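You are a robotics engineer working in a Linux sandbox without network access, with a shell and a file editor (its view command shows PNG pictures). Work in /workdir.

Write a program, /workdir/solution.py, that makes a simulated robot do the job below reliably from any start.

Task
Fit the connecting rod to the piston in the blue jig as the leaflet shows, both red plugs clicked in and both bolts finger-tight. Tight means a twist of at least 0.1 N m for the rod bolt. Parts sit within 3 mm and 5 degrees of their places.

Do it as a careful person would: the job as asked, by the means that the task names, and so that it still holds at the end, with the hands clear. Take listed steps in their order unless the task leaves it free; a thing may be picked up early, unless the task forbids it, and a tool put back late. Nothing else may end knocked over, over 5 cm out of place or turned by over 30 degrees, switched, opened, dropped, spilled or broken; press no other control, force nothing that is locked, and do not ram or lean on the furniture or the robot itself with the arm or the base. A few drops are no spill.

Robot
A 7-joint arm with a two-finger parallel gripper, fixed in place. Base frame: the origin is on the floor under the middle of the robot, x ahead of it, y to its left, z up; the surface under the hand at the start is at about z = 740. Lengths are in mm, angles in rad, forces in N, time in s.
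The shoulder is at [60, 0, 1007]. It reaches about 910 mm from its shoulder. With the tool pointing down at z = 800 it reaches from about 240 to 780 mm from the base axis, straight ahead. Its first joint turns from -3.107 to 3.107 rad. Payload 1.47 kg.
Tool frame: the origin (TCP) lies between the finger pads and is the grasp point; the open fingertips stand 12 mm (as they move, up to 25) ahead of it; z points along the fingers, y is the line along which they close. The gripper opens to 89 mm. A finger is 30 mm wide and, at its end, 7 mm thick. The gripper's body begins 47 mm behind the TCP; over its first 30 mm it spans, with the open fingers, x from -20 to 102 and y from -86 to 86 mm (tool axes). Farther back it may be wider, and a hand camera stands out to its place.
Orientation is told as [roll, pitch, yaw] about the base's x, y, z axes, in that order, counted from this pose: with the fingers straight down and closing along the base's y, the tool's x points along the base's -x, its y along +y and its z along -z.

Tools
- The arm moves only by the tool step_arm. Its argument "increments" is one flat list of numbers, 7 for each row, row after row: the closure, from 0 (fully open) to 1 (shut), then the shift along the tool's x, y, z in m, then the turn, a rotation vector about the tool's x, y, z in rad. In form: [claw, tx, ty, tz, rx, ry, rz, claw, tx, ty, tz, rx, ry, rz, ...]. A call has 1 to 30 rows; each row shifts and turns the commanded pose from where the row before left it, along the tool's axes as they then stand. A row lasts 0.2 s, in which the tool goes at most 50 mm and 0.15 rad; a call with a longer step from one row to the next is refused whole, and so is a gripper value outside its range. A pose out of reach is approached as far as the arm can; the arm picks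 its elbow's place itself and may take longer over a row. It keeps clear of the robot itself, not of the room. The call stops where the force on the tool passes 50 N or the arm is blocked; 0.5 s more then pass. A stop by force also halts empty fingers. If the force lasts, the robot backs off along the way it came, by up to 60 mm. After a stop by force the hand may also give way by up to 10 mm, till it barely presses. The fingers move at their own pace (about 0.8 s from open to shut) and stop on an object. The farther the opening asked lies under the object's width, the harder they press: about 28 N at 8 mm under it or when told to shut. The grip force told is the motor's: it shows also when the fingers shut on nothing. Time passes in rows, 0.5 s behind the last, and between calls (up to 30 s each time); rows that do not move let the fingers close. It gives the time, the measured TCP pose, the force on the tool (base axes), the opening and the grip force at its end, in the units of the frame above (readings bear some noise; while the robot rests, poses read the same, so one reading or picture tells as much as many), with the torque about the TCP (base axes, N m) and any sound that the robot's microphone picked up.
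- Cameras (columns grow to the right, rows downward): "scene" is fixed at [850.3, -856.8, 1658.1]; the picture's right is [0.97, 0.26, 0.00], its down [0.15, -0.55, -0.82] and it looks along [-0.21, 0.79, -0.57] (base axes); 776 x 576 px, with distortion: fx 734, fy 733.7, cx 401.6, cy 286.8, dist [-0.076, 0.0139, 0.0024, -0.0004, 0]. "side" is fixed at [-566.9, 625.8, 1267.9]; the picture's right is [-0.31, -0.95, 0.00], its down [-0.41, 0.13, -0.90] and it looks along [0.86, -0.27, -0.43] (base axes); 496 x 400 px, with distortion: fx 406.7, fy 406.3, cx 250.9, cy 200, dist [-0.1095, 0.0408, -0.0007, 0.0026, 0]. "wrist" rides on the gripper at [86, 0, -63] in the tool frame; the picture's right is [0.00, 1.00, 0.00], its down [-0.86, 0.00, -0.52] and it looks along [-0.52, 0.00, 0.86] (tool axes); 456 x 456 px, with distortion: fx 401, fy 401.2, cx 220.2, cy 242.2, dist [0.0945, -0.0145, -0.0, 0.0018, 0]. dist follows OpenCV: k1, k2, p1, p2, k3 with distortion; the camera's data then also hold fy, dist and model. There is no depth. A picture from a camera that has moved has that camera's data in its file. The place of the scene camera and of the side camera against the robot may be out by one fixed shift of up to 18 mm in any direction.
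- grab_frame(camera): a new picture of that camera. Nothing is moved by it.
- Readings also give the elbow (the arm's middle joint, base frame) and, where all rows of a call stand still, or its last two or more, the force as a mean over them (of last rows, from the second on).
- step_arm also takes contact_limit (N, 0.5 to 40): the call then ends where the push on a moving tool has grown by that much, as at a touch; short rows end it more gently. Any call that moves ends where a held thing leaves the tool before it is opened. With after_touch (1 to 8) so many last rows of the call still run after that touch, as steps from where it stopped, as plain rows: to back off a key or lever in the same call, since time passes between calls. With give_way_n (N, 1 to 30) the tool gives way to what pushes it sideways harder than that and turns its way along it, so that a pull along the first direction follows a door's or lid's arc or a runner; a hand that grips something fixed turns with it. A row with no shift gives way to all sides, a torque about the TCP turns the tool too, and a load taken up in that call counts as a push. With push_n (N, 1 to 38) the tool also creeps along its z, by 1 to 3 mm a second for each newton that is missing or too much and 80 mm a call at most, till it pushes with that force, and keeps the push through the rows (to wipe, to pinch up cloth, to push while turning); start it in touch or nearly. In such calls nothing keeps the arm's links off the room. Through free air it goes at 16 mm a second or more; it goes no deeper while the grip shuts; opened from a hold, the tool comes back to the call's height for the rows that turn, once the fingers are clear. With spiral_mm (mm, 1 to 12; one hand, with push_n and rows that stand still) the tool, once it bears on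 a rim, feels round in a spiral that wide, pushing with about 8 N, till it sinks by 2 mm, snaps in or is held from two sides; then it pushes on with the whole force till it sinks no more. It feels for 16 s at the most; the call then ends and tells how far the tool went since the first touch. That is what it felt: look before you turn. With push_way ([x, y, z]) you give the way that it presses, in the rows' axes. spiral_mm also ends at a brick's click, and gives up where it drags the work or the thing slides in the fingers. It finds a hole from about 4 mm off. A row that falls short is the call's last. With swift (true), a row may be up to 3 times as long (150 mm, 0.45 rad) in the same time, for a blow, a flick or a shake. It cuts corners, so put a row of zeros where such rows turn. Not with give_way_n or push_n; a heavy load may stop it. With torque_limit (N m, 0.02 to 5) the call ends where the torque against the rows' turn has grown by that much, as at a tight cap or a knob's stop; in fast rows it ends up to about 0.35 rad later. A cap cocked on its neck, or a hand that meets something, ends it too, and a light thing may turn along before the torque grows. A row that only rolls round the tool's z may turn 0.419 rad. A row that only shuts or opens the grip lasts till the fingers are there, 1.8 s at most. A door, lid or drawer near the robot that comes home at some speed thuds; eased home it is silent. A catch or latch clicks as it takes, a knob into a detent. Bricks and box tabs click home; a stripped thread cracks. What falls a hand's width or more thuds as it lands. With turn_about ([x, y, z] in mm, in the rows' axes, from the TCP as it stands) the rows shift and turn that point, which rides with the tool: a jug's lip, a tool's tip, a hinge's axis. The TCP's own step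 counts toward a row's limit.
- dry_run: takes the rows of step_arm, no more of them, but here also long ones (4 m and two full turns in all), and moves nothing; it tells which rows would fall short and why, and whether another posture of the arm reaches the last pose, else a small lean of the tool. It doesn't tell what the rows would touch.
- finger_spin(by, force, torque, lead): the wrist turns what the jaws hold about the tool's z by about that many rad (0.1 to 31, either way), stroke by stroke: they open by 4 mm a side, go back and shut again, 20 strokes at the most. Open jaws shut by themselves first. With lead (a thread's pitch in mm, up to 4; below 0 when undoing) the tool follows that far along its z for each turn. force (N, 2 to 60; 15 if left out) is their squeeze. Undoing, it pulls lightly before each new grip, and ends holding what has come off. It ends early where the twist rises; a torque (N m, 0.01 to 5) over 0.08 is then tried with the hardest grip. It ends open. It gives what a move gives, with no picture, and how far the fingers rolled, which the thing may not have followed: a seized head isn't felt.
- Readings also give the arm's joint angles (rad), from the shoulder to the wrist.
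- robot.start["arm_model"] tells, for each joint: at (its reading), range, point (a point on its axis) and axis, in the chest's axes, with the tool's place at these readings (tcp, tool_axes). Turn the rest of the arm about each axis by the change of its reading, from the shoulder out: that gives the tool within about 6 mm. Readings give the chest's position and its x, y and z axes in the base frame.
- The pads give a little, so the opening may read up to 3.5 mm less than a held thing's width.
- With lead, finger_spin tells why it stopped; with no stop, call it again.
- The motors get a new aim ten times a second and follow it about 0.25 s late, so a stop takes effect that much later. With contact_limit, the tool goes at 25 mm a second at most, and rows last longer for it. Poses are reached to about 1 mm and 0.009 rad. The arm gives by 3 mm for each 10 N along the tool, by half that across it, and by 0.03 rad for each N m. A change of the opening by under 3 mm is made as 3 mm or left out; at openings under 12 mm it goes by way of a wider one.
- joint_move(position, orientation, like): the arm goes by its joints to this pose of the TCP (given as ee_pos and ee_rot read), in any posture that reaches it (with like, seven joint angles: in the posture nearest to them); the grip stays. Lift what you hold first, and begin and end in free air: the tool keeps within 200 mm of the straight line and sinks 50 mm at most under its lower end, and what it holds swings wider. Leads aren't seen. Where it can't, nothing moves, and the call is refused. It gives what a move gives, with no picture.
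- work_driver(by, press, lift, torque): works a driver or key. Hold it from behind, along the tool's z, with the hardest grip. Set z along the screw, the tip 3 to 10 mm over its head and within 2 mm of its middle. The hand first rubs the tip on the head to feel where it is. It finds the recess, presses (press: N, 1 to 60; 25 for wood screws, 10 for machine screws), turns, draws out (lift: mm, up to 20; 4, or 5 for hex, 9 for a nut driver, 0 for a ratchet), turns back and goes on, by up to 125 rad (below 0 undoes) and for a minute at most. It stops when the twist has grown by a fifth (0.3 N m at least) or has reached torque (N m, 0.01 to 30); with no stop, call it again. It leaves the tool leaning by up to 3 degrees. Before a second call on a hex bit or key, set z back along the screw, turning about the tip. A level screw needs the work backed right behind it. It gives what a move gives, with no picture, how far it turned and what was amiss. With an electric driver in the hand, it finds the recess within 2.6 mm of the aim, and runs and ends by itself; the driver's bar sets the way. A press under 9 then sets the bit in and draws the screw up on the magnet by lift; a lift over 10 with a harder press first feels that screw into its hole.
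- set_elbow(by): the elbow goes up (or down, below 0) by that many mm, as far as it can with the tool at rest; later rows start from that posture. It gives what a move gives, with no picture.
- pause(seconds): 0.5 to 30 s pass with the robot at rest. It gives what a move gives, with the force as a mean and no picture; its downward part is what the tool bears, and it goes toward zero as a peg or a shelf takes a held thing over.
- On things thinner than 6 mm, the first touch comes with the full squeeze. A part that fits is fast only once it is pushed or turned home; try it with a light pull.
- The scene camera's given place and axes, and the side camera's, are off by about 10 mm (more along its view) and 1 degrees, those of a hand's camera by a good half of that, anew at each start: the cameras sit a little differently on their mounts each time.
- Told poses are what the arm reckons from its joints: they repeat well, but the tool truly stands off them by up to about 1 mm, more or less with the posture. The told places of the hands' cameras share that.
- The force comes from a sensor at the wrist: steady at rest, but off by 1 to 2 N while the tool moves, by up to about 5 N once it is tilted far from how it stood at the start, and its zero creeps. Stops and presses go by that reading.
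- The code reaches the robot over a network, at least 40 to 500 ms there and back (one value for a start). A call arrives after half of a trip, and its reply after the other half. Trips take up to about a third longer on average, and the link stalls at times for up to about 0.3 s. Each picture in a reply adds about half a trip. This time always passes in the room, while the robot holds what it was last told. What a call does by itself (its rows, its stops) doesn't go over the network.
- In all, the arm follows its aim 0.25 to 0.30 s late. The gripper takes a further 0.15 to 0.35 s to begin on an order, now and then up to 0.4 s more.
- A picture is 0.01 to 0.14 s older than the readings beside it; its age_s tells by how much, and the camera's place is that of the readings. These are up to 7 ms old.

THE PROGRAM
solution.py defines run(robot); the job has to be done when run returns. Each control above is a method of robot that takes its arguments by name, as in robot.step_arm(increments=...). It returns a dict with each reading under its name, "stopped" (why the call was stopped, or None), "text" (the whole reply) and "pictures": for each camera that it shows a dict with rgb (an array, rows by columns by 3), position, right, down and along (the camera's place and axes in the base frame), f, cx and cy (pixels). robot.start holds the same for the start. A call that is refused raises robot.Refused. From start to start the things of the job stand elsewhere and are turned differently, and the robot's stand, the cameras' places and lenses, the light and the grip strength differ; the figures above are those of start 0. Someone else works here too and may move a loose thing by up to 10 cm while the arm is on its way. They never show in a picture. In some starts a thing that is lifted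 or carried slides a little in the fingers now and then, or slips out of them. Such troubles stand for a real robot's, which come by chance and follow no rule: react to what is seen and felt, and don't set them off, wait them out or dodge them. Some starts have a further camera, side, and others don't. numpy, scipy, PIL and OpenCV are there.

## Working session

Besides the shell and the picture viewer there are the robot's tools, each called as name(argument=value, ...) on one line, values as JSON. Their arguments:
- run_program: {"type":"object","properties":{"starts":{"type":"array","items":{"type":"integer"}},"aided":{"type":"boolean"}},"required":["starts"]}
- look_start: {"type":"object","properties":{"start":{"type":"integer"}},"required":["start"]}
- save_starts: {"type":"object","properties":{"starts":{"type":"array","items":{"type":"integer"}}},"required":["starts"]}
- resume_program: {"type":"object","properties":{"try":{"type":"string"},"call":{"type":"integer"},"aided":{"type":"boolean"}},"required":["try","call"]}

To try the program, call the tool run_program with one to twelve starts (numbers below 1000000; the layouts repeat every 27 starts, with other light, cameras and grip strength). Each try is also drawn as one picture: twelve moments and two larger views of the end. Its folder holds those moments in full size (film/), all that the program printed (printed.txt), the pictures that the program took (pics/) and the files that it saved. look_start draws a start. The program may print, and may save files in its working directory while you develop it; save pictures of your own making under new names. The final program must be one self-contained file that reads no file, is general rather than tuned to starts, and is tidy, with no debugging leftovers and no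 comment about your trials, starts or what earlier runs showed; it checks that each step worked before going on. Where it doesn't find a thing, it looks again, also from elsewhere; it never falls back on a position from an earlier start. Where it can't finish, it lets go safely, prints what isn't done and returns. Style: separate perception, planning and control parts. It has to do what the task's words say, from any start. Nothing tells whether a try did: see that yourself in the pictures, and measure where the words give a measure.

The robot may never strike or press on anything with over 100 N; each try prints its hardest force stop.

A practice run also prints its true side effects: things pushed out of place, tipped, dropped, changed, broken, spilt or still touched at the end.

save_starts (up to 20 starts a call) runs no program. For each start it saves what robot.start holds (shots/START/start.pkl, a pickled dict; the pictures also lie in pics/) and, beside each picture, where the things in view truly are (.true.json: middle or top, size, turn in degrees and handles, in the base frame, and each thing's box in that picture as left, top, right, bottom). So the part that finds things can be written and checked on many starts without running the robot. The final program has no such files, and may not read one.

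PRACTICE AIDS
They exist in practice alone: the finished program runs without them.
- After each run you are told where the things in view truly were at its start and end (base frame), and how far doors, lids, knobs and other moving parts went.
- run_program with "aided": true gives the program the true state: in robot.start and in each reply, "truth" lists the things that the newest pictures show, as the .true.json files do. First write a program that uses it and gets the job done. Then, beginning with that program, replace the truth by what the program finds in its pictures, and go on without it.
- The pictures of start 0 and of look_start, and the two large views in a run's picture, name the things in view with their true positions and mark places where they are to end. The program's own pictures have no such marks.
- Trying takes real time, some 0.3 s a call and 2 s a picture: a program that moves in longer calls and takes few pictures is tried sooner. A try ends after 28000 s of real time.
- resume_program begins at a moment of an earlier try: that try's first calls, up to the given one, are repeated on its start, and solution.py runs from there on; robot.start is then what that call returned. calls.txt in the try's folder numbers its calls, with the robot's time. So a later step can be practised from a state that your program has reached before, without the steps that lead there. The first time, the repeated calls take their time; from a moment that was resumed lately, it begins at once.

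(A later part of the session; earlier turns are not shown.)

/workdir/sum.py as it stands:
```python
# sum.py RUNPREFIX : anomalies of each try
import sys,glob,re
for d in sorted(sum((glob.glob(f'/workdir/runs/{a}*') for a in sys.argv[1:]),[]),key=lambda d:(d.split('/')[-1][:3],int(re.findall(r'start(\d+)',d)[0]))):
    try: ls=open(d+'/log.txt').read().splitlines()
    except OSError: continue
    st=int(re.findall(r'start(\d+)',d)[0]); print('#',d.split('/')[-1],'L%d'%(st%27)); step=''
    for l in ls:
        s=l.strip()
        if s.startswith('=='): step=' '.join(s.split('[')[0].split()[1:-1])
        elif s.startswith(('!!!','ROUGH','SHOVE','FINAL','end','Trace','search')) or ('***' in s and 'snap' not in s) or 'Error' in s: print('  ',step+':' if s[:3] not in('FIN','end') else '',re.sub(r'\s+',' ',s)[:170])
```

run_program(starts=[3,5,6,7,8,9,10,11], aided=true)

```text
start 3: the program ran to its end; ended at 1295 s after 573 calls; force stops 1, the hardest at 50 N; side effects: none; picture: runs/034_start3/film.png
truly, at the start (base frame, mm): connecting rod middle [352.0, -282.0, 831.0], turned -128.0 degrees; rod bearing cap middle [147.0, -461.0, 757.0], turned -114.0 degrees; bare piston middle [492.0, -195.0, 790.0], turned -135.0 degrees; gudgeon pin middle [671.0, 26.0, 761.0], turned 30.0 degrees; bearing shell middle [264.0, -209.0, 753.0], turned -66.0 degrees; bearing shell middle [259.0, -514.0, 753.0], turned -140.0 degrees; yellow transit core middle [389.0, -488.0, 768.0], turned -58.0 degrees; dowel sleeve middle [660.0, -81.0, 756.0], turned -179.0 degrees; dowel sleeve middle [784.0, -29.0, 748.0], turned 9.0 degrees; red pin plug middle [614.0, -31.0, 767.0], turned 38.0 degrees; red pin plug middle [201.0, -314.0, 767.0],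 turned 37.0 degrees; rod bolt middle [506.0, -28.0, 752.0], turned 158.0 degrees; rod bolt middle [595.0, -176.0, 752.0], turned 45.0 degrees; orange rod stand middle [360.0, -289.0, 816.0], turned -128.0 degrees; narrow parts board middle [261.0, -382.0, 753.0], turned -136.0 degrees
truly, at the end (base frame, mm): connecting rod middle [492.0, -195.0, 859.0], turned -135.0 degrees; rod bearing cap middle [147.0, -461.0, 757.0], turned -114.0 degrees; bare piston middle [492.0, -195.0, 790.0], turned -135.0 degrees; gudgeon pin middle [492.0, -195.0, 801.0], turned -135.0 degrees; bearing shell middle [442.0, -273.0, 754.0], turned -120.0 degrees; bearing shell middle [399.0, -246.0, 753.0], turned -129.0 degrees; yellow transit core middle [412.0, -232.0, 772.0], turned -86.0 degrees; dowel sleeve middle [518.0, -220.0, 937.0], turned 63.0 degrees; dowel sleeve middle [466.0, -169.0, 937.0], turned 27.0 degrees; red pin plug middle [519.0, -169.0, 801.0], turned 135.0 degrees; red pin plug middle [466.0, -221.0, 801.0], turned -45.0 degrees; rod bolt middle [506.0, -28.0, 752.0], turned 159.0 degrees; rod bolt middle [595.0, -176.0, 752.0], turned 45.0 degrees; orange rod stand middle [360.0, -288.0, 816.0], turned -128.0 degrees; wide parts board middle [630.0, -43.0, 759.0], turned -135.0 degrees
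upper shell: it sits 3.0 mm and 2 degrees off
upper shell: there is no way to take the shell
upper shell: there is no way to take the shell
upper shell: the jaws did not close on the shell as they should
upper shell: there is no way to take the shell
upper shell: there is no way to take the shell
upper shell: the shell did not come up
Not done: upper shell, cap, rear bolt, front bolt.

start 5: the program ran to its end; ended at 1754 s after 752 calls; force stops 0; side effects: none; picture: runs/034_start5/film.png
truly, at the start (base frame, mm): connecting rod middle [644.0, 5.0, 831.0], turned -87.0 degrees; rod bearing cap middle [536.0, -220.0, 757.0], turned 106.0 degrees; bare piston middle [636.0, 160.0, 790.0], turned -90.0 degrees; gudgeon pin middle [485.0, 173.0, 753.0], turned 89.0 degrees; bearing shell middle [625.0, -140.0, 761.0], turned 102.0 degrees; bearing shell middle [746.0, -214.0, 753.0], turned -61.0 degrees; yellow transit core middle [671.0, -323.0, 768.0], turned -1.0 degrees; dowel sleeve middle [612.0, 263.0, 748.0], turned 4.0 degrees; dowel sleeve middle [746.0, 190.0, 748.0], turned 147.0 degrees; red pin plug middle [593.0, 372.0, 767.0], turned 82.0 degrees; red pin plug middle [519.0, -111.0, 767.0], turned 85.0 degrees; rod bolt middle [782.0, 318.0, 747.0], turned -130.0 degrees; rod bolt middle [642.0, 80.0, 747.0], turned -128.0 degrees; orange rod stand middle [654.0, 6.0, 816.0], turned -87.0 degrees
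truly, at the end (base frame, mm): connecting rod middle [636.0, 160.0, 859.0], turned -91.0 degrees; rod bearing cap middle [637.0, 161.0, 953.0], turned 89.0 degrees; bare piston middle [636.0, 160.0, 790.0], turned -90.0 degrees; gudgeon pin middle [636.0, 159.0, 801.0], turned -90.0 degrees; bearing shell middle [635.0, 159.0, 923.0], turned 90.0 degrees; bearing shell middle [637.0, 159.0, 949.0], turned -91.0 degrees; yellow transit core middle [636.0, 159.0, 935.0], turned -90.0 degrees; dowel sleeve middle [673.0, 160.0, 937.0], turned -27.0 degrees; dowel sleeve middle [600.0, 161.0, 937.0], turned -18.0 degrees; red pin plug middle [636.0, 197.0, 801.0], turned -1.0 degrees; red pin plug middle [636.0, 123.0, 801.0], turned 0.0 degrees; rod bolt middle [600.0, 161.0, 947.0], turned 71.0 degrees; rod bolt middle [673.0, 160.0, 947.0], turned 126.0 degrees; orange rod stand middle [656.0, 5.0, 816.0], turned -87.0 degrees
rear bolt: the arm was stopped on its way (stopped in row 17: the force on the tool changed by as much as was asked; the commanded pose now lies on the row's line, as far along as the tool got)
rear bolt: the arm was stopped on its way (stopped in row 3: the force on the tool changed by as much as was asked; the commanded pose now lies on the row's line, as far along as the tool got)
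All parts are fitted.

start 6: the program ran to its end; ended at 3172 s after 1304 calls; force stops 0; side effects: none; picture: runs/034_start6/film.png
truly, at the start (base frame, mm): connecting rod middle [599.0, -253.0, 831.0], turned -92.0 degrees; rod bearing cap middle [513.0, -527.0, 757.0], turned -172.0 degrees; bare piston middle [636.0, -90.0, 790.0], turned -90.0 degrees; gudgeon pin middle [565.0, 30.0, 761.0], turned -147.0 degrees; bearing shell middle [608.0, -568.0, 753.0], turned -95.0 degrees; bearing shell middle [647.0, -501.0, 753.0], turned -96.0 degrees; yellow transit core middle [497.0, -225.0, 768.0], turned 3.0 degrees; dowel sleeve middle [528.0, -109.0, 746.0], turned 80.0 degrees; dowel sleeve middle [499.0, 115.0, 756.0], turned 81.0 degrees; red pin plug middle [586.0, 107.0, 767.0], turned 80.0 degrees; red pin plug middle [539.0, -363.0, 767.0], turned 81.0 degrees; rod bolt middle [748.0, 237.0, 747.0], turned 100.0 degrees; rod bolt middle [531.0, 96.0, 755.0], turned 36.0 degrees; wide parts board middle [606.0, 109.0, 759.0], turned -93.0 degrees
truly, at the end (base frame, mm): connecting rod middle [636.0, -90.0, 859.0], turned -90.0 degrees; rod bearing cap middle [513.0, -527.0, 757.0], turned -172.0 degrees; bare piston middle [636.0, -90.0, 790.0], turned -90.0 degrees; gudgeon pin middle [636.0, -89.0, 801.0], turned -90.0 degrees; bearing shell middle [636.0, -90.0, 923.0], turned 90.0 degrees; bearing shell middle [508.0, -151.0, 752.0], turned 30.0 degrees; yellow transit core middle [636.0, -90.0, 935.0], turned -90.0 degrees; dowel sleeve middle [600.0, -90.0, 937.0], turned -73.0 degrees; dowel sleeve middle [673.0, -90.0, 937.0], turned -69.0 degrees; red pin plug middle [636.0, -53.0, 801.0], turned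 0.0 degrees; red pin plug middle [636.0, -127.0, 801.0], turned 0.0 degrees; rod bolt middle [748.0, 237.0, 747.0], turned 100.0 degrees; rod bolt middle [533.0, 95.0, 755.0], turned -22.0 degrees; orange rod stand middle [609.0, -253.0, 816.0], turned -92.0 degrees
upper shell: the shell did not come up
upper shell: no good hold on the shell was found
upper shell: no good hold on the shell was found
upper shell: no good hold on the shell was found
upper shell: no good hold on the shell was found
upper shell: no good hold on the shell was found
upper shell: no good hold on the shell was found
Not done: upper shell, cap, rear bolt, front bolt.

start 7: the program ran to its end; ended at 2097 s after 1064 calls; force stops 0; side effects: rod shell1 on the floor; picture: runs/034_start7/film.png
truly, at the start (base frame, mm): 
truly, at the end (base frame, mm): connecting rod middle [436.0, 360.0, 859.0], turned -90.0 degrees; rod bearing cap middle [378.0, -117.0, 757.0], turned 38.0 degrees; bare piston middle [436.0, 360.0, 790.0], turned -90.0 degrees; gudgeon pin middle [436.0, 361.0, 801.0], turned 90.0 degrees; bearing shell middle [436.0, 360.0, 923.0], turned -90.0 degrees; bearing shell middle [434.0, -633.0, 13.0], turned 105.0 degrees; yellow transit core middle [436.0, 360.0, 935.0], turned 90.0 degrees; dowel sleeve middle [399.0, 360.0, 937.0], turned -37.0 degrees; dowel sleeve middle [473.0, 360.0, 937.0], turned 26.0 degrees; red pin plug middle [435.0, 397.0, 801.0], turned -180.0 degrees; red pin plug middle [436.0, 323.0, 801.0], turned 0.0 degrees; rod bolt middle [365.0, 653.0, 751.0], turned 35.0 degrees; rod bolt middle [342.0, 451.0, 747.0], turned 105.0 degrees; orange rod stand middle [434.0, 197.0, 816.0], turned -91.0 degrees; narrow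 parts board middle [446.0, 69.0, 753.0], turned -91.0 degrees
upper shell: the shell did not come up
upper shell: the shell did not come up
upper shell: no good hold on the shell was found
upper shell: no good hold on the shell was found
upper shell: the shell did not come up
upper shell: the arm was stopped on its way (the held thing left the tool; the commanded pose is now the measured one)
upper shell: the arm was stopped on its way (the held thing left the tool; the commanded pose is now the measured one)
Not done: upper shell, cap, rear bolt, front bolt.

start 8: the program ran to its end; ended at 2722 s after 807 calls; force stops 0; side effects: none; picture: runs/034_start8/film.png
truly, at the start (base frame, mm): connecting rod middle [656.0, -143.0, 831.0], turned -75.0 degrees; rod bearing cap middle [747.0, -390.0, 757.0], turned 6.0 degrees; bare piston middle [636.0, 10.0, 790.0], turned -90.0 degrees; gudgeon pin middle [523.0, -27.0, 754.0], turned 93.0 degrees; bearing shell middle [537.0, -138.0, 753.0], turned 59.0 degrees; bearing shell middle [686.0, -391.0, 753.0], turned -105.0 degrees; yellow transit core middle [592.0, -420.0, 768.0], turned 26.0 degrees; dowel sleeve middle [568.0, 224.0, 756.0], turned -66.0 degrees; dowel sleeve middle [761.0, -44.0, 748.0], turned 99.0 degrees; red pin plug middle [624.0, 220.0, 767.0], turned 83.0 degrees; red pin plug middle [529.0, -276.0, 767.0], turned 83.0 degrees; rod bolt middle [503.0, 273.0, 747.0], turned 130.0 degrees; rod bolt middle [501.0, 216.0, 747.0], turned 175.0 degrees; orange rod stand middle [666.0, -140.0, 816.0], turned -75.0 degrees
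truly, at the end (base frame, mm): connecting rod middle [636.0, 10.0, 859.0], turned -89.0 degrees; rod bearing cap middle [636.0, 11.0, 953.0], turned -90.0 degrees; bare piston middle [636.0, 10.0, 790.0], turned -90.0 degrees; gudgeon pin middle [636.0, 10.0, 801.0], turned -89.0 degrees; bearing shell middle [634.0, 11.0, 923.0], turned -89.0 degrees; bearing shell middle [638.0, 11.0, 948.0], turned -89.0 degrees; yellow transit core middle [636.0, 12.0, 935.0], turned 91.0 degrees; dowel sleeve middle [600.0, 10.0, 937.0], turned 145.0 degrees; red pin plug middle [636.0, 47.0, 801.0], turned -179.0 degrees; red pin plug middle [636.0, -27.0, 801.0], turned 0.0 degrees; rod bolt middle [672.0, 11.0, 947.0], turned 146.0 degrees; rod bolt middle [501.0, 216.0, 747.0], turned 175.0 degrees; orange rod stand middle [665.0, -140.0, 816.0], turned -75.0 degrees
rod: the rod did not come up
rear sleeve: the arm was stopped on its way (the held thing left the tool; the commanded pose is now the measured one)
rear bolt: it does not get tight
rear bolt: it does not get tight
rear bolt: it does not get tight
rear bolt: it does not get tight
rear bolt: it does not get tight
rear bolt: it does not get tight
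rear bolt: it does not get tight
Not done: rear bolt, front bolt.

start 9: the simulator could not run this start; take another

start 10: the program ran to its end; ended at 3004 s after 1287 calls; force stops 0; side effects: none; picture: runs/034_start10/film.png
truly, at the start (base frame, mm): 
truly, at the end (base frame, mm): connecting rod middle [492.0, -54.0, 859.0], turned -135.0 degrees; rod bearing cap middle [170.0, -263.0, 757.0], turned -110.0 degrees; bare piston middle [492.0, -54.0, 790.0], turned -135.0 degrees; gudgeon pin middle [492.0, -54.0, 801.0], turned 45.0 degrees; bearing shell middle [492.0, -54.0, 923.0], turned 45.0 degrees; bearing shell middle [251.0, -350.0, 752.0], turned 60.0 degrees; yellow transit core middle [491.0, -55.0, 935.0], turned 45.0 degrees; dowel sleeve middle [518.0, -80.0, 937.0], turned -62.0 degrees; dowel sleeve middle [467.0, -28.0, 937.0], turned -25.0 degrees; red pin plug middle [518.0, -28.0, 801.0], turned 135.0 degrees; red pin plug middle [466.0, -80.0, 801.0], turned -45.0 degrees; rod bolt middle [511.0, -195.0, 747.0], turned -79.0 degrees; rod bolt middle [603.0, -8.0, 747.0], turned 152.0 degrees; orange rod stand middle [368.0, -138.0, 816.0], turned -141.0 degrees; narrow parts board middle [294.0, -230.0, 753.0], turned -134.0 degrees
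core: the arm was stopped on its way (the held thing left the tool; the commanded pose is now the measured one)
upper shell: the arm was stopped on its way (the held thing left the tool; the commanded pose is now the measured one)
upper shell: the arm was stopped on its way (the held thing left the tool; the commanded pose is now the measured one)
upper shell: no good hold on the shell was found
upper shell: no good hold on the shell was found
upper shell: no good hold on the shell was found
upper shell: no good hold on the shell was found
upper shell: no good hold on the shell was found
Not done: upper shell, cap, rear bolt, front bolt.

start 11: the program ran to its end; ended at 1200 s after 552 calls; force stops 0; side effects: none; picture: runs/034_start11/film.png
truly, at the start (base frame, mm): connecting rod middle [552.0, 68.0, 831.0], turned -44.0 degrees; rod bearing cap middle [811.0, -97.0, 757.0], turned 64.0 degrees; bare piston middle [478.0, 209.0, 790.0], turned -45.0 degrees; gudgeon pin middle [490.0, 384.0, 753.0], turned 164.0 degrees; bearing shell middle [879.0, -69.0, 753.0], turned 132.0 degrees; bearing shell middle [769.0, -13.0, 753.0], turned -31.0 degrees; yellow transit core middle [834.0, 29.0, 768.0], turned -58.0 degrees; dowel sleeve middle [232.0, 279.0, 756.0], turned 126.0 degrees; red pin plug middle [316.0, 309.0, 767.0], turned 130.0 degrees; red pin plug middle [588.0, -62.0, 767.0], turned 131.0 degrees; rod bolt middle [432.0, 127.0, 754.0], turned -151.0 degrees; rod bolt middle [348.0, 275.0, 755.0], turned -11.0 degrees; orange rod stand middle [559.0, 75.0, 816.0], turned -44.0 degrees; narrow parts board middle [650.0, 4.0, 753.0], turned -42.0 degrees
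truly, at the end (base frame, mm): connecting rod middle [478.0, 209.0, 859.0], turned -45.0 degrees; rod bearing cap middle [811.0, -97.0, 757.0], turned 64.0 degrees; bare piston middle [478.0, 209.0, 790.0], turned -45.0 degrees; gudgeon pin middle [479.0, 208.0, 801.0], turned -45.0 degrees; bearing shell middle [879.0, -69.0, 753.0], turned 132.0 degrees; bearing shell middle [769.0, -13.0, 753.0], turned -31.0 degrees; yellow transit core middle [834.0, 29.0, 768.0], turned -58.0 degrees; dowel sleeve middle [504.0, 235.0, 937.0], turned 22.0 degrees; red pin plug middle [452.0, 235.0, 801.0], turned -135.0 degrees; red pin plug middle [505.0, 183.0, 801.0], turned 45.0 degrees; rod bolt middle [432.0, 127.0, 754.0], turned -151.0 degrees; rod bolt middle [348.0, 277.0, 755.0], turned 52.0 degrees; orange rod stand middle [588.0, 76.0, 816.0], turned -61.0 degrees; wide parts board middle [328.0, 326.0, 759.0], turned -43.0 degrees
right plug: the arm was stopped on its way (stopped in row 30: the force on the tool changed by as much as was asked; the commanded pose now lies on the row's line, as far along as the tool got)
right plug: the arm was stopped on its way (stopped in row 30: the force on the tool changed by as much as was asked; the commanded pose now lies on the row's line, as far along as the tool got)
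right plug: the arm was stopped on its way (stopped in row 5: the force on the tool changed by as much as was asked; the commanded pose now lies on the row's line, as far along as the tool got)
rear sleeve: the arm was stopped on its way (stopped in row 17: the force on the tool changed by as much as was asked; the commanded pose now lies on the row's line, as far along as the tool got)
rear sleeve: the arm was stopped on its way (stopped in row 6: the force on the tool changed by as much as was asked; the commanded pose now lies on the row's line, as far along as the tool got)
front sleeve: the arm was stopped on its way (stopped in row 17: the force on the tool changed by as much as was asked; the commanded pose now lies on the row's line, as far along as the tool got)
front sleeve: the arm was stopped on its way (stopped in row 12: the force on the tool changed by as much as was asked; the commanded pose now lies on the row's line, as far along as the tool got)
front sleeve: the arm was stopped on its way (stopped in row 17: the force on the tool changed by as much as was asked; the commanded pose now lies on the row's line, as far along as the tool got)
front sleeve: the sleeve is no longer there
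front sleeve: the hand met something on its way to the sleeve
front sleeve: the arm was stopped on its way (stopped in row 16: the force on the tool changed by as much as was asked; the commanded pose now lies on the row's line, as far along as the tool got)
front sleeve: the hand met something on its way to the sleeve
Not done: front sleeve, lower shell, core, upper shell, cap, rear bolt, front bolt.
```

```bash
cd /workdir; python sum.py 034 | cut -c1-130 | awk '{k=$0; sub(/\[c.*/,"",k); if(k!=p) print; p=k}' | head -90; ls runs/034_start9; tail -n 5 runs/034_start9/log.txt
```

```text
# 034_start3 L3
   upper shell: !!! it sits 3.0 mm and 2 degrees off [c485 p99]
   upper shell: SHOVE None 0s
   upper shell: ROUGH None 28s
   upper shell: SHOVE None 0s
   upper shell: !!! there is no way to take the shell [c494 p101]
   upper shell: ROUGH None 28s
   upper shell: SHOVE None 0s
   upper shell: !!! there is no way to take the shell [c500 p103]
   upper shell: SHOVE None 0s
   upper shell: ROUGH ('[ 44. 7.2 216.4] tilt 27 lean -27 cam 82', 'w 84.0 op 88', 'STAGE [560. -79.5 4.9]') 29s
   upper shell: !!! the jaws did not close on the shell as they should [c517 p107]
   upper shell: ROUGH None 30s
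   upper shell: SHOVE None 0s
   upper shell: !!! there is no way to take the shell [c524 p109]
   upper shell: SHOVE None 0s
   upper shell: ROUGH None 28s
   upper shell: SHOVE None 0s
   upper shell: !!! there is no way to take the shell [c531 p111]
   upper shell: ROUGH ('[ 47.1 -12.8 212.6] tilt 30 lean -29 cam 58', 'w 84.0 op 88', 'STAGE [560.4 -82.2 1. ]') 30s
   upper shell: !!! the shell did not come up [c546 p115]
   upper shell: search shell [ 36.1 -12.5 210.8]
   upper shell: *** heard: thud [c548 p115]
    FINAL pin [0 0 0]/2; lower shell [ 91 20 -169]/12; core [ 83 -30 -164]/153;
    end [c573 p121] clock 1294 real 2836 cpu 501
# 034_start5 L5
   front sleeve: ROUGH ('[-45.4 104.7 32.6] tilt 26 lean 3 cam -161', 'w 16.0 op 20', 'STAGE [480. -97. 8.]') 28s
   rear bolt: ROUGH ('[90.8 6.1 31.4] tilt 2 lean -2 cam 4', 'w 52.0 op 56', 'STAGE [ 438.7 -109.3 8.3]') 46s
   rear bolt: !!! the arm was stopped on its way (stopped in row 17: the force on the tool changed by as much as was asked; the co
   rear bolt: SHOVE ('[89. -8.5 32.4] tilt 9 lean 8 cam 10', 88.0, array([ 5., -20.])) 74s
   rear bolt: !!! the arm was stopped on its way (stopped in row 3: the force on the tool changed by as much as was asked; the com
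   rear bolt: ROUGH ('[90.8 6.3 31.2] tilt 2 lean -2 cam 4', 'w 52.0 op 56', 'STAGE [ 432.7 -107. 8.3]') 47s
   rear bolt: search bolt [440. -96.6 12. ]
   front bolt: ROUGH ('[-166.4 131.1 32.1] tilt 27 lean 1 cam -104', 'w 32.0 op 36', 'STAGE [ 442. -109.2 8.3]') 23s
   front bolt: search bolt [439.3 -96.5 6.9]
    FINAL pin [ 1 -1 0]/2; lower shell [ 1 -2 0]/4; core [ 1 -1 -2]/5; upper shell [ 1 0 -1]/176;
    end [c752 p146] clock 1754 real 3695 cpu 547
# 034_start6 L6
   right plug: search plug [268.2 -96.2 25.2]
   upper shell: !!! the shell did not come up [c454 p91]
   upper shell: search shell [411.5 12.7 50.8]
   upper shell: !!! no good hold on the shell was found [c598 p117]
   upper shell: ROUGH ('[491.3 -15. 37.2] tilt 33 lean -1 cam 61', 'w 24.0 op 28', 'STAGE [ -64.6 -114.6 12.2]') 21s
   upper shell: search shell [ -61.3 -127. 22.3]
   upper shell: !!! no good hold on the shell was found [c1302 p225]
    FINAL pin [ 1 0 -1]/1; lower shell [ 1 0 -1]/0; core [ 1 0 -3]/16;
    end [c1304 p225] clock 3171 real 4227 cpu 666
# 034_start7 L7
   lower shell: search shell [ 190.1 -121.5 13.8]
   upper shell: !!! the shell did not come up [c444 p91]
   upper shell: search shell [381.7 -3.1 45.3]
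   upper shell: !!! the shell did not come up [c483 p101]
   upper shell: search shell [403.9 -4.1 58.5]
   upper shell: !!! no good hold on the shell was found [c642 p127]
   upper shell: !!! the shell did not come up [c841 p155]
   upper shell: search shell [560.4 37.7 44.5]
   upper shell: !!! the arm was stopped on its way (the held thing left the tool; the commanded pose is now the measured one) [c88
   upper shell: search shell [559.3 -96.6 58.2]
   upper shell: *** heard: thud [c1029 p191]
   upper shell: !!! the arm was stopped on its way (the held thing left the tool; the commanded pose is now the measured one) [c10
   upper shell: *** heard: thud [c1030 p191]
   upper shell: search shell [719.7 64.9 26.7]
    FINAL pin [0 0 0]/41; lower shell [1 0 0]/0; core [ 1 0 -1]/60;
    end [c1064 p198] clock 2097 real 3401 cpu 528
# 034_start8 L8
   rod: !!! the rod did not come up [c111 p28]
   rear sleeve: ROUGH ('[ 56.7 115.2 35.4] tilt 10 lean 5 cam -75', 'w 20.0 op 24', 'STAGE [ 200. -127. 8.]') 30s
   rear sleeve: *** heard: thud [c305 p60]
   rear sleeve: !!! the arm was stopped on its way (the held thing left the tool; the commanded pose is now the measured one) [c30
   rear sleeve: search sleeve [-118.9 -10.4 146.6]
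   front sleeve: ROUGH ('[-73.4 -7.6 41. ] tilt 14 lean -1 cam -174', 'w 20.0 op 24', 'STAGE [ 200. -127. 6.]') 37s
   front sleeve: search sleeve [ 199.6 -127.1 7.9]
   cap: ROUGH ('[387.5 103.6 44.5] tilt 20 lean -17 cam 11', 'w 28.0 op 32', 'STAGE [ 160. -127. 0.]') 18s
   rear bolt: ROUGH ('[-264.3 -131.2 29.9] tilt 10 lean 0 cam -17', 'w 8.0 op 12', 'STAGE [ 169.1 -118.7 8.3]') 26s
   rear bolt: !!! it does not get tight [c695 p137]
    FINAL pin [2 1 0]/48; lower shell [ 1 -1 0]/8; core [ 0 1 -1]/1; upper shell [ 1 3 -1]/172;
    end [c807 p155] clock 2722 real 5346 cpu 472
# 034_start9 L9
# 034_start10 L10
   core: *** heard: thud [c417 p81]
   core: !!! the arm was stopped on its way (the held thing left the tool; the commanded pose is now the measured one) [c417 p81]
   core: search core [518.2 -49.7 341.9]
   upper shell: *** heard: thud [c485 p97]
   upper shell: !!! the arm was stopped on its way (the held thing left the tool; the commanded pose is now the measured one) [c48
   upper shell: search shell [193.9 37.5 208.9]
   upper shell: !!! the arm was stopped on its way (the held thing left the tool; the commanded pose is now the measured one) [c61
   upper shell: search shell [577.7 68.6 39.9]
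   upper shell: !!! no good hold on the shell was found [c762 p144]
    FINAL pin [0 0 0]/3; lower shell [0 0 0]/1; core [ 1 0 -1]/21;
    end [c1287 p224] clock 3004 real 4155 cpu 665
log.txt
pics
printed.txt
solution.py
cal [11.7 -3.5 17.9] r[-0.  -0.1 -2.3] mount [  2.9   4.  -20.6] r[ 0.2 -1.7  1.8] 4
cal [ 0.1  0.4 -6.2] r[0.1 0.1 1.9] mount [ -4.2  -0.5 -15.6] r[ 0.  -0.4  0.4] 20
fixtures stand [145.   2.] wide board [-205.  -11.] narrow board [274. -10.] leaflet [-538.  -13.] 3s
cal [-0.   0.2 -0.7] r[0.1 0.1 0.2] mount [ -5.2  -1.3 -15.2] r[-0.1 -0.2  0.2] 25
fixtures stand [146.   1.] wide board [-205.  -10.] narrow board [274. -12.] leaflet [-538.  -12.] 4s
```

```bash
cd /workdir && f(){ awk "/== $2/{p=1} p" runs/034_start$1/log.txt | cut -c1-${4:-150} | grep -v -E 'jig seen|true_up' | head -$3; }; f 6 "upper shell" 22; echo; f 7 "upper shell" 24; echo; f 10 "upper shell" 22
```

```text
== upper shell 0.0 [c435 p87] clock 981 real 2280 cpu 339
  confirm True shell [411.1  10.9   1.6] z[0.01 0.11 0.99] 0.62 by 2.4 mm 6.2 deg [c445 p89]
  plan ('[409.4  -7.4  44.8] tilt 24 lean -0 cam 84', 'w 23.7 op 37', '') 0s
  touch 14 [409.5  -7.3  82.2] F[ 0.5 -1.3 -1.3] op 0.0 the held thing left the tool; the commanded p to go 7.6 [c454 p91]
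  !!! the shell did not come up [c454 p91]
recover [409.5  -7.3  82.2] F[ 0.5 -1.3 -1.3] op 0.0 the held thing left the tool; the commanded p [c454 p91]
search shell [411.5  12.7  50.8]
    confirm True cap [ 437.3 -123.3    0.1] lying 0.55 by 0.6 mm 0.2 deg [c479 p97]
  review 6 new: shell [377.  -10.6  26.3] lying 0.57 doubts [] lacking [] 4s [c479 p97]
== upper shell 0.5 [c479 p97] clock 1057 real 2337 cpu 346
  confirm True shell [377.3 -10.5  26.4] lying 0.64 by 0.4 mm 0.2 deg [c487 p99]
  plan ('[376.4   0.1  30.7] tilt 15 lean -0 cam 95', 'w 23.7 op 37', 'STAGE [400.  -22.   26.4]') 8s
  picked op 23.6 refit 0.1 mm 0.1 deg [c497 p101]
  carried [400.  -11.4  30.7] tilt 15 lean -0 cam 90 gap 0 op 36.7 [c498 p101]
  touch 4 [400.3 -11.4  30.9] F[ 0.2 -0.9 -0. ] op 23.6 the force on the tool changed by as much as w to go 5.3 [c500 p101]
  advanced short 0.3 [400.3 -11.4  30.9] F[ 0.2 -0.9 -0. ] op 23.6 the force on the tool changed by as much as w [c500 p101]
  left [400.6 -23.1  75. ] F[ 0.3 -0.6 -1.1] op 36.8  [c502 p101]
  confirm True shell [400.6 -21.1  26.5] lying 0.66 by 1.0 mm 0.3 deg [c509 p103]
  plan ('[400.6 -10.4  30.8] tilt 15 lean -0 cam 90', 'w 23.7 op 37', 'STAGE [400.  -22.   26.4]') 8s
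  picked op 23.6 refit 0.2 mm 0.1 deg [c518 p105]
  carried [409.4 -16.6  30.6] tilt 15 lean -0 cam 30 gap 0 op 36.7 [c519 p105]
  touch 4 [409.9 -16.1  30.9] F[ 0.6 -0.4 -0.4] op 23.6 the force on the tool changed by as much as w to go 5.3 [c521 p105]

== upper shell 0.0 [c426 p87] clock 837 real 2187 cpu 301
  confirm True shell [381.9  -3.8   1.1] lying 0.55 by 1.4 mm 0.7 deg [c435 p89]
  plan ('[381.8  -3.7  47.4] tilt 0 lean 0 cam 107', 'w 23.7 op 37', '') 0s
  touch 14 [381.7  -3.3  78.6] F[-0.2  0.2  0.8] op 0.0 the held thing left the tool; the commanded p to go 13.8 [c444 p91]
  !!! the shell did not come up [c444 p91]
recover [381.7  -3.3  78.6] F[-0.2  0.2  0.8] op 0.0 the held thing left the tool; the commanded p [c444 p91]
search shell [381.7  -3.1  45.3]
    confirm True cap [477.5 -58.2   1.2] lying 0.59 by 1.7 mm 0.2 deg [c467 p97]
  review 6 new: shell [404.5  -3.8   0.9] lying 0.63 doubts [[285.0, -79.0], [621.0, -16.0], [621.0, 2.0], [219.0, -61.0], [219.0, -43.0], [621.0, 146
== upper shell 0.5 [c467 p97] clock 895 real 2249 cpu 320
  confirm True shell [404.4  -4.1   1. ] lying 0.57 by 0.3 mm 0.1 deg [c474 p99]
  plan ('[404.3  -4.   48.3] tilt 0 lean -0 cam 143', 'w 23.7 op 37', '') 0s
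  touch 14 [403.9  -4.1  93.3] F[-0.1  0.4  0.4] op 0.0 the held thing left the tool; the commanded p to go 0.3 [c483 p101]
  !!! the shell did not come up [c483 p101]
recover [403.9  -4.1  93.3] F[-0.1  0.4  0.4] op 0.0 the held thing left the tool; the commanded p [c483 p101]
search shell [403.9  -4.1  58.5]
    confirm True cap [477.6 -58.3   1.1] lying 0.58 by 0.2 mm 0.0 deg [c507 p107]
  review 6 new: shell [373.2 -72.8  27.2] lying 0.58 doubts [[276.0, -82.0], [291.0, -76.0], [306.0, -82.0]] lacking [] 9s [c507 p107]
== upper shell 1.0 [c507 p107] clock 965 real 2311 cpu 332
  confirm True shell [373.1 -73.1  27.2] lying 0.63 by 0.4 mm 0.1 deg [c513 p109]
  plan ('[388.9 -66.8  34.7] tilt 45 lean -0 cam -158', 'w 52.8 op 66', 'STAGE [571.4  31.4  11.9]') 9s
  picked op 52.5 refit 0.6 mm 0.2 deg [c528 p111]
  carried [578.2  27.5  29.3] tilt 45 lean 0 cam -30 gap 0 op 65.8 [c540 p111]
  touch 4 [577.5  27.4  30.8] F[-0.1  0.   0.9] op 52.5 the force on the tool changed by as much as w to go 6.5 [c542 p111]

== upper shell 0.0 [c465 p93] clock 1028 real 2354 cpu 343
  confirm True shell [346.3  23.5   0.6] lying 0.52 by 0.2 mm 0.3 deg [c474 p95]
  plan ('[346.3  23.5  46.9] tilt 0 lean 0 cam 77', 'w 23.7 op 37', '') 0s
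  picked op 23.5 refit 0.4 mm 0.0 deg [c483 p97]
  route LJJ 2s
  *** heard: thud [c485 p97]
  !!! the arm was stopped on its way (the held thing left the tool; the commanded pose is now the measured one) [c485 p97]
recover [187.   37.  243.9] F[-2.   0.3 -0.7] op 0.0 the held thing left the tool; the commanded p [c485 p97]
search shell [193.9  37.5 208.9]
    confirm True bolt [ 91.4 101.7   8.4] lying 0.41 by 0.1 mm 0.1 deg [c509 p103]
  review 6 new: shell [185.7  71.2  26.6] lying 0.58 doubts [[261.0, -109.0], [204.0, 17.0], [93.0, -64.0]] lacking [] 18s [c509 p103]
== upper shell 0.5 [c509 p103] clock 1114 real 2451 cpu 366
  route LJJ 2s
  confirm True shell [185.7  71.1  26.5] lying 0.67 by 0.2 mm 0.2 deg [c521 p105]
  plan ('[196.7  68.2  39.6] tilt 45 lean -0 cam -15', 'w 52.8 op 66', 'STAGE [540.  -97.   26.4]') 5s
  route JJL 2s
  picked op 52.4 refit 0.3 mm 0.0 deg [c536 p107]
  carried [531.9 -89.   39.8] tilt 45 lean 0 cam 135 gap 0 op 65.8 [c540 p107]
  touch 4 [532.7 -88.5  40.5] F[ 0.5 -1.1  0.3] op 52.4 the force on the tool changed by as much as w to go 5.8 [c542 p107]
  advanced short 0.7 [532.7 -88.5  40.5] F[ 0.5 -1.1  0.3] op 52.4 the force on the tool changed by as much as w [c542 p107]
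  left [509.6 -65.7  72.9] F[ 0.1 -1.1  0.3] op 66.0  [c544 p107]
  confirm True shell [541.6 -97.   27.1] lying 0.65 by 0.8 mm 0.3 deg [c551 p109]
```

```bash
cd /workdir && for s in 3 5 6 7 8 10 11; do echo "-- $s picks $(grep -c picked runs/034_start$s/log.txt)"; awk '/^==/{n=$2" "$3} /pads/{s=$0; gsub(/[\[\]]/," ",s); split(s,a," "); if (a[3]^2+a[4]^2>2.5 || a[5]^2>9 || a[2]<0.25) print n,$0}' runs/034_start$s/log.txt | tr -s ' '| cut -c1-110; done; awk '/== core/{p=1} p' runs/034_start10/log.txt | head -7 | cut -c1-150;  awk '/== rod/{p=1} p' runs/034_start8/log.txt | head -12 | cut -c1-150
```

```text
-- 3 picks 10
-- 5 picks 16
rear bolt pads 0.54 [-1. -1.3] -0.2 deg true [ 1. -1. -2.] tilt 0 p119
-- 6 picks 39
core 0.0 pads 0.31 [-6.7 5.4] -22.9 deg true [1. 8. 4.] tilt 15 p85
-- 7 picks 25
pin 0.0 pads 0.65 [-1.2 1.2] 3.4 deg p36
front sleeve pads 0.63 [ 0. -0.2] 4.2 deg p60
core 0.0 pads 0.26 [-2.5 -0.9] 0.0 deg p84
core 0.0 pads 0.35 [-10.2 4.3] -22.9 deg p84
-- 8 picks 16
rod 0.5 pads 0.56 [0.7 1.6] -0.1 deg true [2. 1. 0.] tilt 1 p33
pin 0.0 pads 0.57 [ 1.6 -0.5] 0.5 deg true [ 1. 1. -0.] tilt 35 p41
rear bolt pads 0.42 [ 0.7 -0.7] -4.1 deg true [1. 1. 0.] tilt 5 p133
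-- 10 picks 41
rod 0.0 pads 0.18 [-0.1 1.8] 0.6 deg p30
rod 0.0 pads 0.57 [-1.1 3.4] -1.0 deg p30
core 0.5 pads 0.32 [-1.5 1.3] -0.0 deg p91
-- 11 picks 9
== core 0.0 [c363 p73] clock 806 real 2182 cpu 321
  route JJJL 3s
  confirm True core [298.7 131.7  28.5] lying 0.43 by 0.5 mm 0.3 deg [c379 p75]
  plan ('[311.8 114.7  40.8] tilt 33 lean 15 cam -69', 'w 56.0 op 69', 'STAGE [560.  -7.  28.]') 3s
  route LJJJL 4s
  picked op 55.1 refit 0.7 mm 0.0 deg [c395 p77]
  carried [580.8 -12.6  41.4] tilt 30 lean -0 cam -15 gap 0 op 69.0 [c397 p77]
== rod 0.0 [c93 p24] clock 140 real 1482 cpu 210
  confirm True rod [152.8  20.  168.9] z[-0. -0.  1.] 0.59 by 0.7 mm 0.2 deg [c101 p26]
  plan ('[152.8  20.  162.3] tilt 0 lean 0 cam 105', 'w 24.0 op 37', '') 0s
  touch 14 [152.9  19.6 236.5] F[ 0.1  0.  -0.1] op 0.0 the held thing left the tool; the commanded p to go 90.8 [c111 p28]
  !!! the rod did not come up [c111 p28]
recover [152.9  19.6 236.5] F[ 0.1  0.  -0.1] op 0.0 the held thing left the tool; the commanded p [c111 p28]
== rod 0.5 [c112 p28] clock 205 real 1531 cpu 212
  confirm True rod [153.6  18.5 170.5] z[-0.01 -0.    1.  ] 0.41 by 2.8 mm 0.7 deg [c121 p30]
  plan ('[153.7  18.5 162.5] tilt 1 lean 1 cam 104', 'w 24.0 op 37', '') 0s
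  picked op 24.0 refit 0.3 mm 0.1 deg [c133 p32]
  carried [  0.   -0.3 188.2] tilt 0 lean 0 cam 90 gap 0 op 32.0 [c135 p32]
  pads 0.56 [0.7 1.6] -0.1 deg true [2. 1. 0.] tilt 1 p33
```

```bash
cd /workdir && f(){ awk "/== $2/{p=1} p" runs/034_start$1/log.txt | cut -c1-${4:-140} | grep -v -E 'true_up|route' | head -$3; }; f 3 "lower shell" 36 | grep -E '==|check|pads|advanced|carried|spiral'; echo; f 8 "rear bolt" 60 | tail -n +10 | grep -v -E 'jig seen|confirm|left' | head -32
```

```text
== lower shell 0.0 [c307 p62] clock 632 real 2006 cpu 279
  carried [ -0.   -0.2 201.5] tilt 0 lean 0 cam 90 gap 6 op 31.7 [c333 p66]
  pads 0.67 [-0.8  1. ] -0.1 deg true [-0.  0. -0.] tilt 0 p67
  advanced short -4.0 [  0.9   0.4 197.9] F[ 0.  -0.4 -0.9] op 23.6 the force on the tool changed by as much as w [c338 p67]
  check 0.74 [-0.2 -0.3  0.3] r[-1.6 -0.2 -0.2] true [-0.  0. -1.] tilt 1 [c346 p69]
  advanced short -1.1 [ -0.2   0.7 220.7] F[ 0.1 -0.9  0.2] op 42.5 the force on the tool changed by as much as w [c353 p70]
  check 0.66 [-0.3 -0.3  0.1] r[-1.5  0.1 -0.2] true [-0.  0. -0.] tilt 1 [c360 p72]
  advanced short -1.5 [ -0.2   1.1 220.6] F[ 0.3 -0.7 -0.4] op 41.9 the force on the tool changed by as much as w [c365 p73]
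  check 0.65 [-0.3 -0.5  0.1] r[-1.7  0.1 -0.2] true [-0.  0. -0.] tilt 1 [c372 p75]
  advanced short -1.7 [ -0.3   1.2 220.3] F[ 2.4 -3.7 16.6] op 43.6  [c377 p76]
  check 0.67 [-0.4 -0.2  0.3] r[-1.5  0.2 -0.2] true [ 0.  0. -1.] tilt 1 [c384 p78]
== core 0.0 [c384 p78] clock 777 real 2160 cpu 288
  carried [564.1 -83.1  36.3] tilt 30 lean 0 cam -15 gap 0 op 69.0 [c411 p82]
  advanced short 0.9 [564.4 -82.9  37.2] F[-0.4 -0.8 -0.9] op 55.3 the force on the tool changed by as much as w [c413 p82]
  carried [ -0.   -0.2 221. ] tilt 0 lean 0 cam 90 gap 0 op 40.0 [c433 p86]
  pads 0.31 [ 0.2 -0.2] -0.0 deg true [ 0.  0. -1.] tilt 15 p87

  plan ('[ 185.4 -104.1   29.9] tilt 7 lean 0 cam 43', 'w 13.6 op 27', '') 0s
  picked op 13.3 refit 0.7 mm 0.1 deg [c659 p132]
  carried [-17.2  36.5 252.1] tilt 75 lean 0 cam -0 gap 8 op 21.6 [c664 p132]
  pads 0.42 [ 0.7 -0.7] -4.1 deg true [1. 1. 0.] tilt 5 p133
  carried [-19.2  36.9 249.9] tilt 79 lean 0 cam 1 gap 8 op 21.6 [c667 p133]
  advanced short 0.6 [-19.6  37.5 250. ] F[ 0.7 -0.1  0.2] op 13.3  [c672 p134]
  check 0.48 [0.1 0.4 0.3] r[-0.1 -0.  -0. ] true [1. 1. 0.] tilt 0 [c683 p136]
  advanced short -0.7 [  0.2  36.2 252. ] F[-0.1  0.  -0. ] op 26.0  [c689 p137]
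  screw False 12.008 [ -0.8  36.8 252.4] F[-0.2  0.2  0.1] op 20.1  [c690 p137]
  screw False 12.008 [  0.4  36.7 253.5] F[-0.3  0.3 -0.2] op 20.1  [c691 p137]
  screw False 12.008 [  1.3  36.8 253.7] F[-0.5  0.3 -0.1] op 20.1  [c692 p137]
  screw False 12.008 [  0.9  36.  253. ] F[-0.6  0.2 -0.3] op 20.1  [c693 p137]
  !!! it does not get tight [c695 p137]
== rear bolt 0.5 [c695 p137] clock 1670 real 3370 cpu 467
  check 0.49 [0.5 0.1 0.8] r[ 0.3  0.7 -0. ] true [ 2.  1. -0.] tilt 1 [c702 p139]
  advanced short -0.8 [ -0.1  36.8 252.3] F[-0.4  0.  -0.3] op 26.0  [c708 p140]
  screw False 12.008 [ -0.3  36.9 252.8] F[-0.7 -0.1 -0.4] op 22.4  [c709 p140]
  screw False 12.008 [ -0.1  36.8 252.7] F[-0.4 -0.1 -0.4] op 22.4  [c710 p140]
  screw False 12.008 [ -0.1  35.7 254.5] F[-0.4 -0.  -0.1] op 23.1  [c711 p140]
  screw False 0.0 [ -0.5  36.9 259.3] F[-0.5  0.1  2. ] op 0.0 the grip shut on nothing [c712 p140]
  !!! it does not get tight [c714 p140]
== rear bolt 1.0 [c714 p140] clock 1836 real 3687 cpu 468
  check 0.50 [-0.8  0.7  0.5] r[ 0.1 -0.2  0. ] true [ 2.  0. -1.] tilt 0 [c721 p142]
  advanced short -0.2 [ -0.3  36.8 252.5] F[-0.5  0.  -0.3] op 26.0  [c726 p143]
  screw False 12.008 [  0.2  38.4 254. ] F[-0.4 -0.1 -0.1] op 20.1  [c727 p143]
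  screw False 12.008 [ -1.6  37.  253.4] F[-0.1  0.1 -0.2] op 20.1  [c728 p143]
  screw False 12.008 [ -0.8  36.5 253.2] F[-0.5 -0.  -0.3] op 20.1  [c729 p143]
  screw False 12.008 [ -1.6  35.5 252.9] F[-0.2  0.3 -0.2] op 20.1  [c730 p143]
  !!! it does not get tight [c732 p143]
== rear bolt 1.5 [c732 p143] clock 2046 real 4119 cpu 469
  check 0.50 [-1.9  0.2  0.5] r[ 0.2 -0.9  0. ] true [ 2. -0. -0.] tilt 0 [c739 p145]
  advanced short -0.3 [ -0.1  36.6 251.7] F[-0.4 -0.1 -0.4] op 26.0  [c744 p146]
```

```bash
cd /workdir && f(){ awk "/== $2/{p=1} p" runs/034_start$1/log.txt | cut -c1-${4:-140} | grep -v -E 'true_up' | head -$3; }; f 11 "right plug" 22; grep fixtures runs/034_start11/log.txt
```

```text
== right plug 0.0 [c219 p49] clock 440 real 1858 cpu 296
  confirm True plug [ 272.6 -113.5   27.1] z[-1.   -0.06  0.  ] 0.46 by 0.3 mm 0.4 deg [c229 p51]
  plan ('[ 293.6 -112.3   49. ] tilt 0 lean 0 cam 3', 'w 15.5 op 28', '') 1s
  picked op 15.7 refit 0.3 mm 0.2 deg [c238 p53]
  touch 12 [102.4 -62.7  76.4] F[-0.5  0.6 -0.3] op 15.7 the force on the tool changed by as much as w to go 44.0 [c241 p53]
  !!! the arm was stopped on its way (stopped in row 30: the force on the tool changed by as much as was asked; the commanded pose now lies 
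recover [102.4 -62.7  76.4] F[-0.5  0.6 -0.3] op 15.7 the force on the tool changed by as much as w [c241 p53]
touch 4 [ 294.  -112.    49.1] F[ 0.1 -0.1  0.5] op 15.7 the force on the tool changed by as much as w to go 5.1 [c247 p53]
advanced short 0.1 [ 294.  -112.    49.1] F[ 0.1 -0.1  0.5] op 15.7 the force on the tool changed by as much as w [c247 p53]
left [ 293.4 -112.3   94.5] F[-0.2 -0.1 -0.3] op 28.3  [c249 p53]
== right plug 0.5 [c249 p53] clock 514 real 1920 cpu 300
  confirm True plug [ 276.  -112.9   27.3] z[-1.   -0.06 -0.  ] 0.47 by 2.7 mm 0.3 deg [c255 p55]
  plan ('[ 296.9 -111.6   46.3] tilt 0 lean 0 cam 4', 'w 15.5 op 28', '') 1s
  picked op 15.7 refit 0.3 mm 0.3 deg [c263 p57]
  touch 12 [101.8 -55.4  74.7] F[-0.7  0.  -0.4] op 15.7 the force on the tool changed by as much as w to go 39.3 [c266 p57]
  !!! the arm was stopped on its way (stopped in row 30: the force on the tool changed by as much as was asked; the commanded pose now lies 
recover [101.8 -55.4  74.7] F[-0.7  0.  -0.4] op 15.7 the force on the tool changed by as much as w [c266 p57]
touch 4 [ 297.4 -111.2   46.6] F[-0.2 -0.2  0.7] op 15.7 the force on the tool changed by as much as w to go 5.4 [c272 p57]
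advanced short 0.3 [ 297.4 -111.2   46.6] F[-0.2 -0.2  0.7] op 15.7 the force on the tool changed by as much as w [c272 p57]
left [ 297.  -111.7   91.7] F[-0.1 -0.1  0. ] op 28.3  [c274 p57]
== right plug 1.0 [c274 p57] clock 566 real 1968 cpu 302
  confirm True plug [ 279.  -112.3   27.1] z[-1.   -0.07 -0.  ] 0.47 by 2.7 mm 0.4 deg [c280 p59]
fixtures stand [152. -48.] wide board [-189.  -24.] narrow board [267. -24.] leaflet [-564.   28.] 4s
fixtures stand [152. -48.] wide board [-189.  -24.] narrow board [267. -24.] leaflet [-564.   28.] 4s
```

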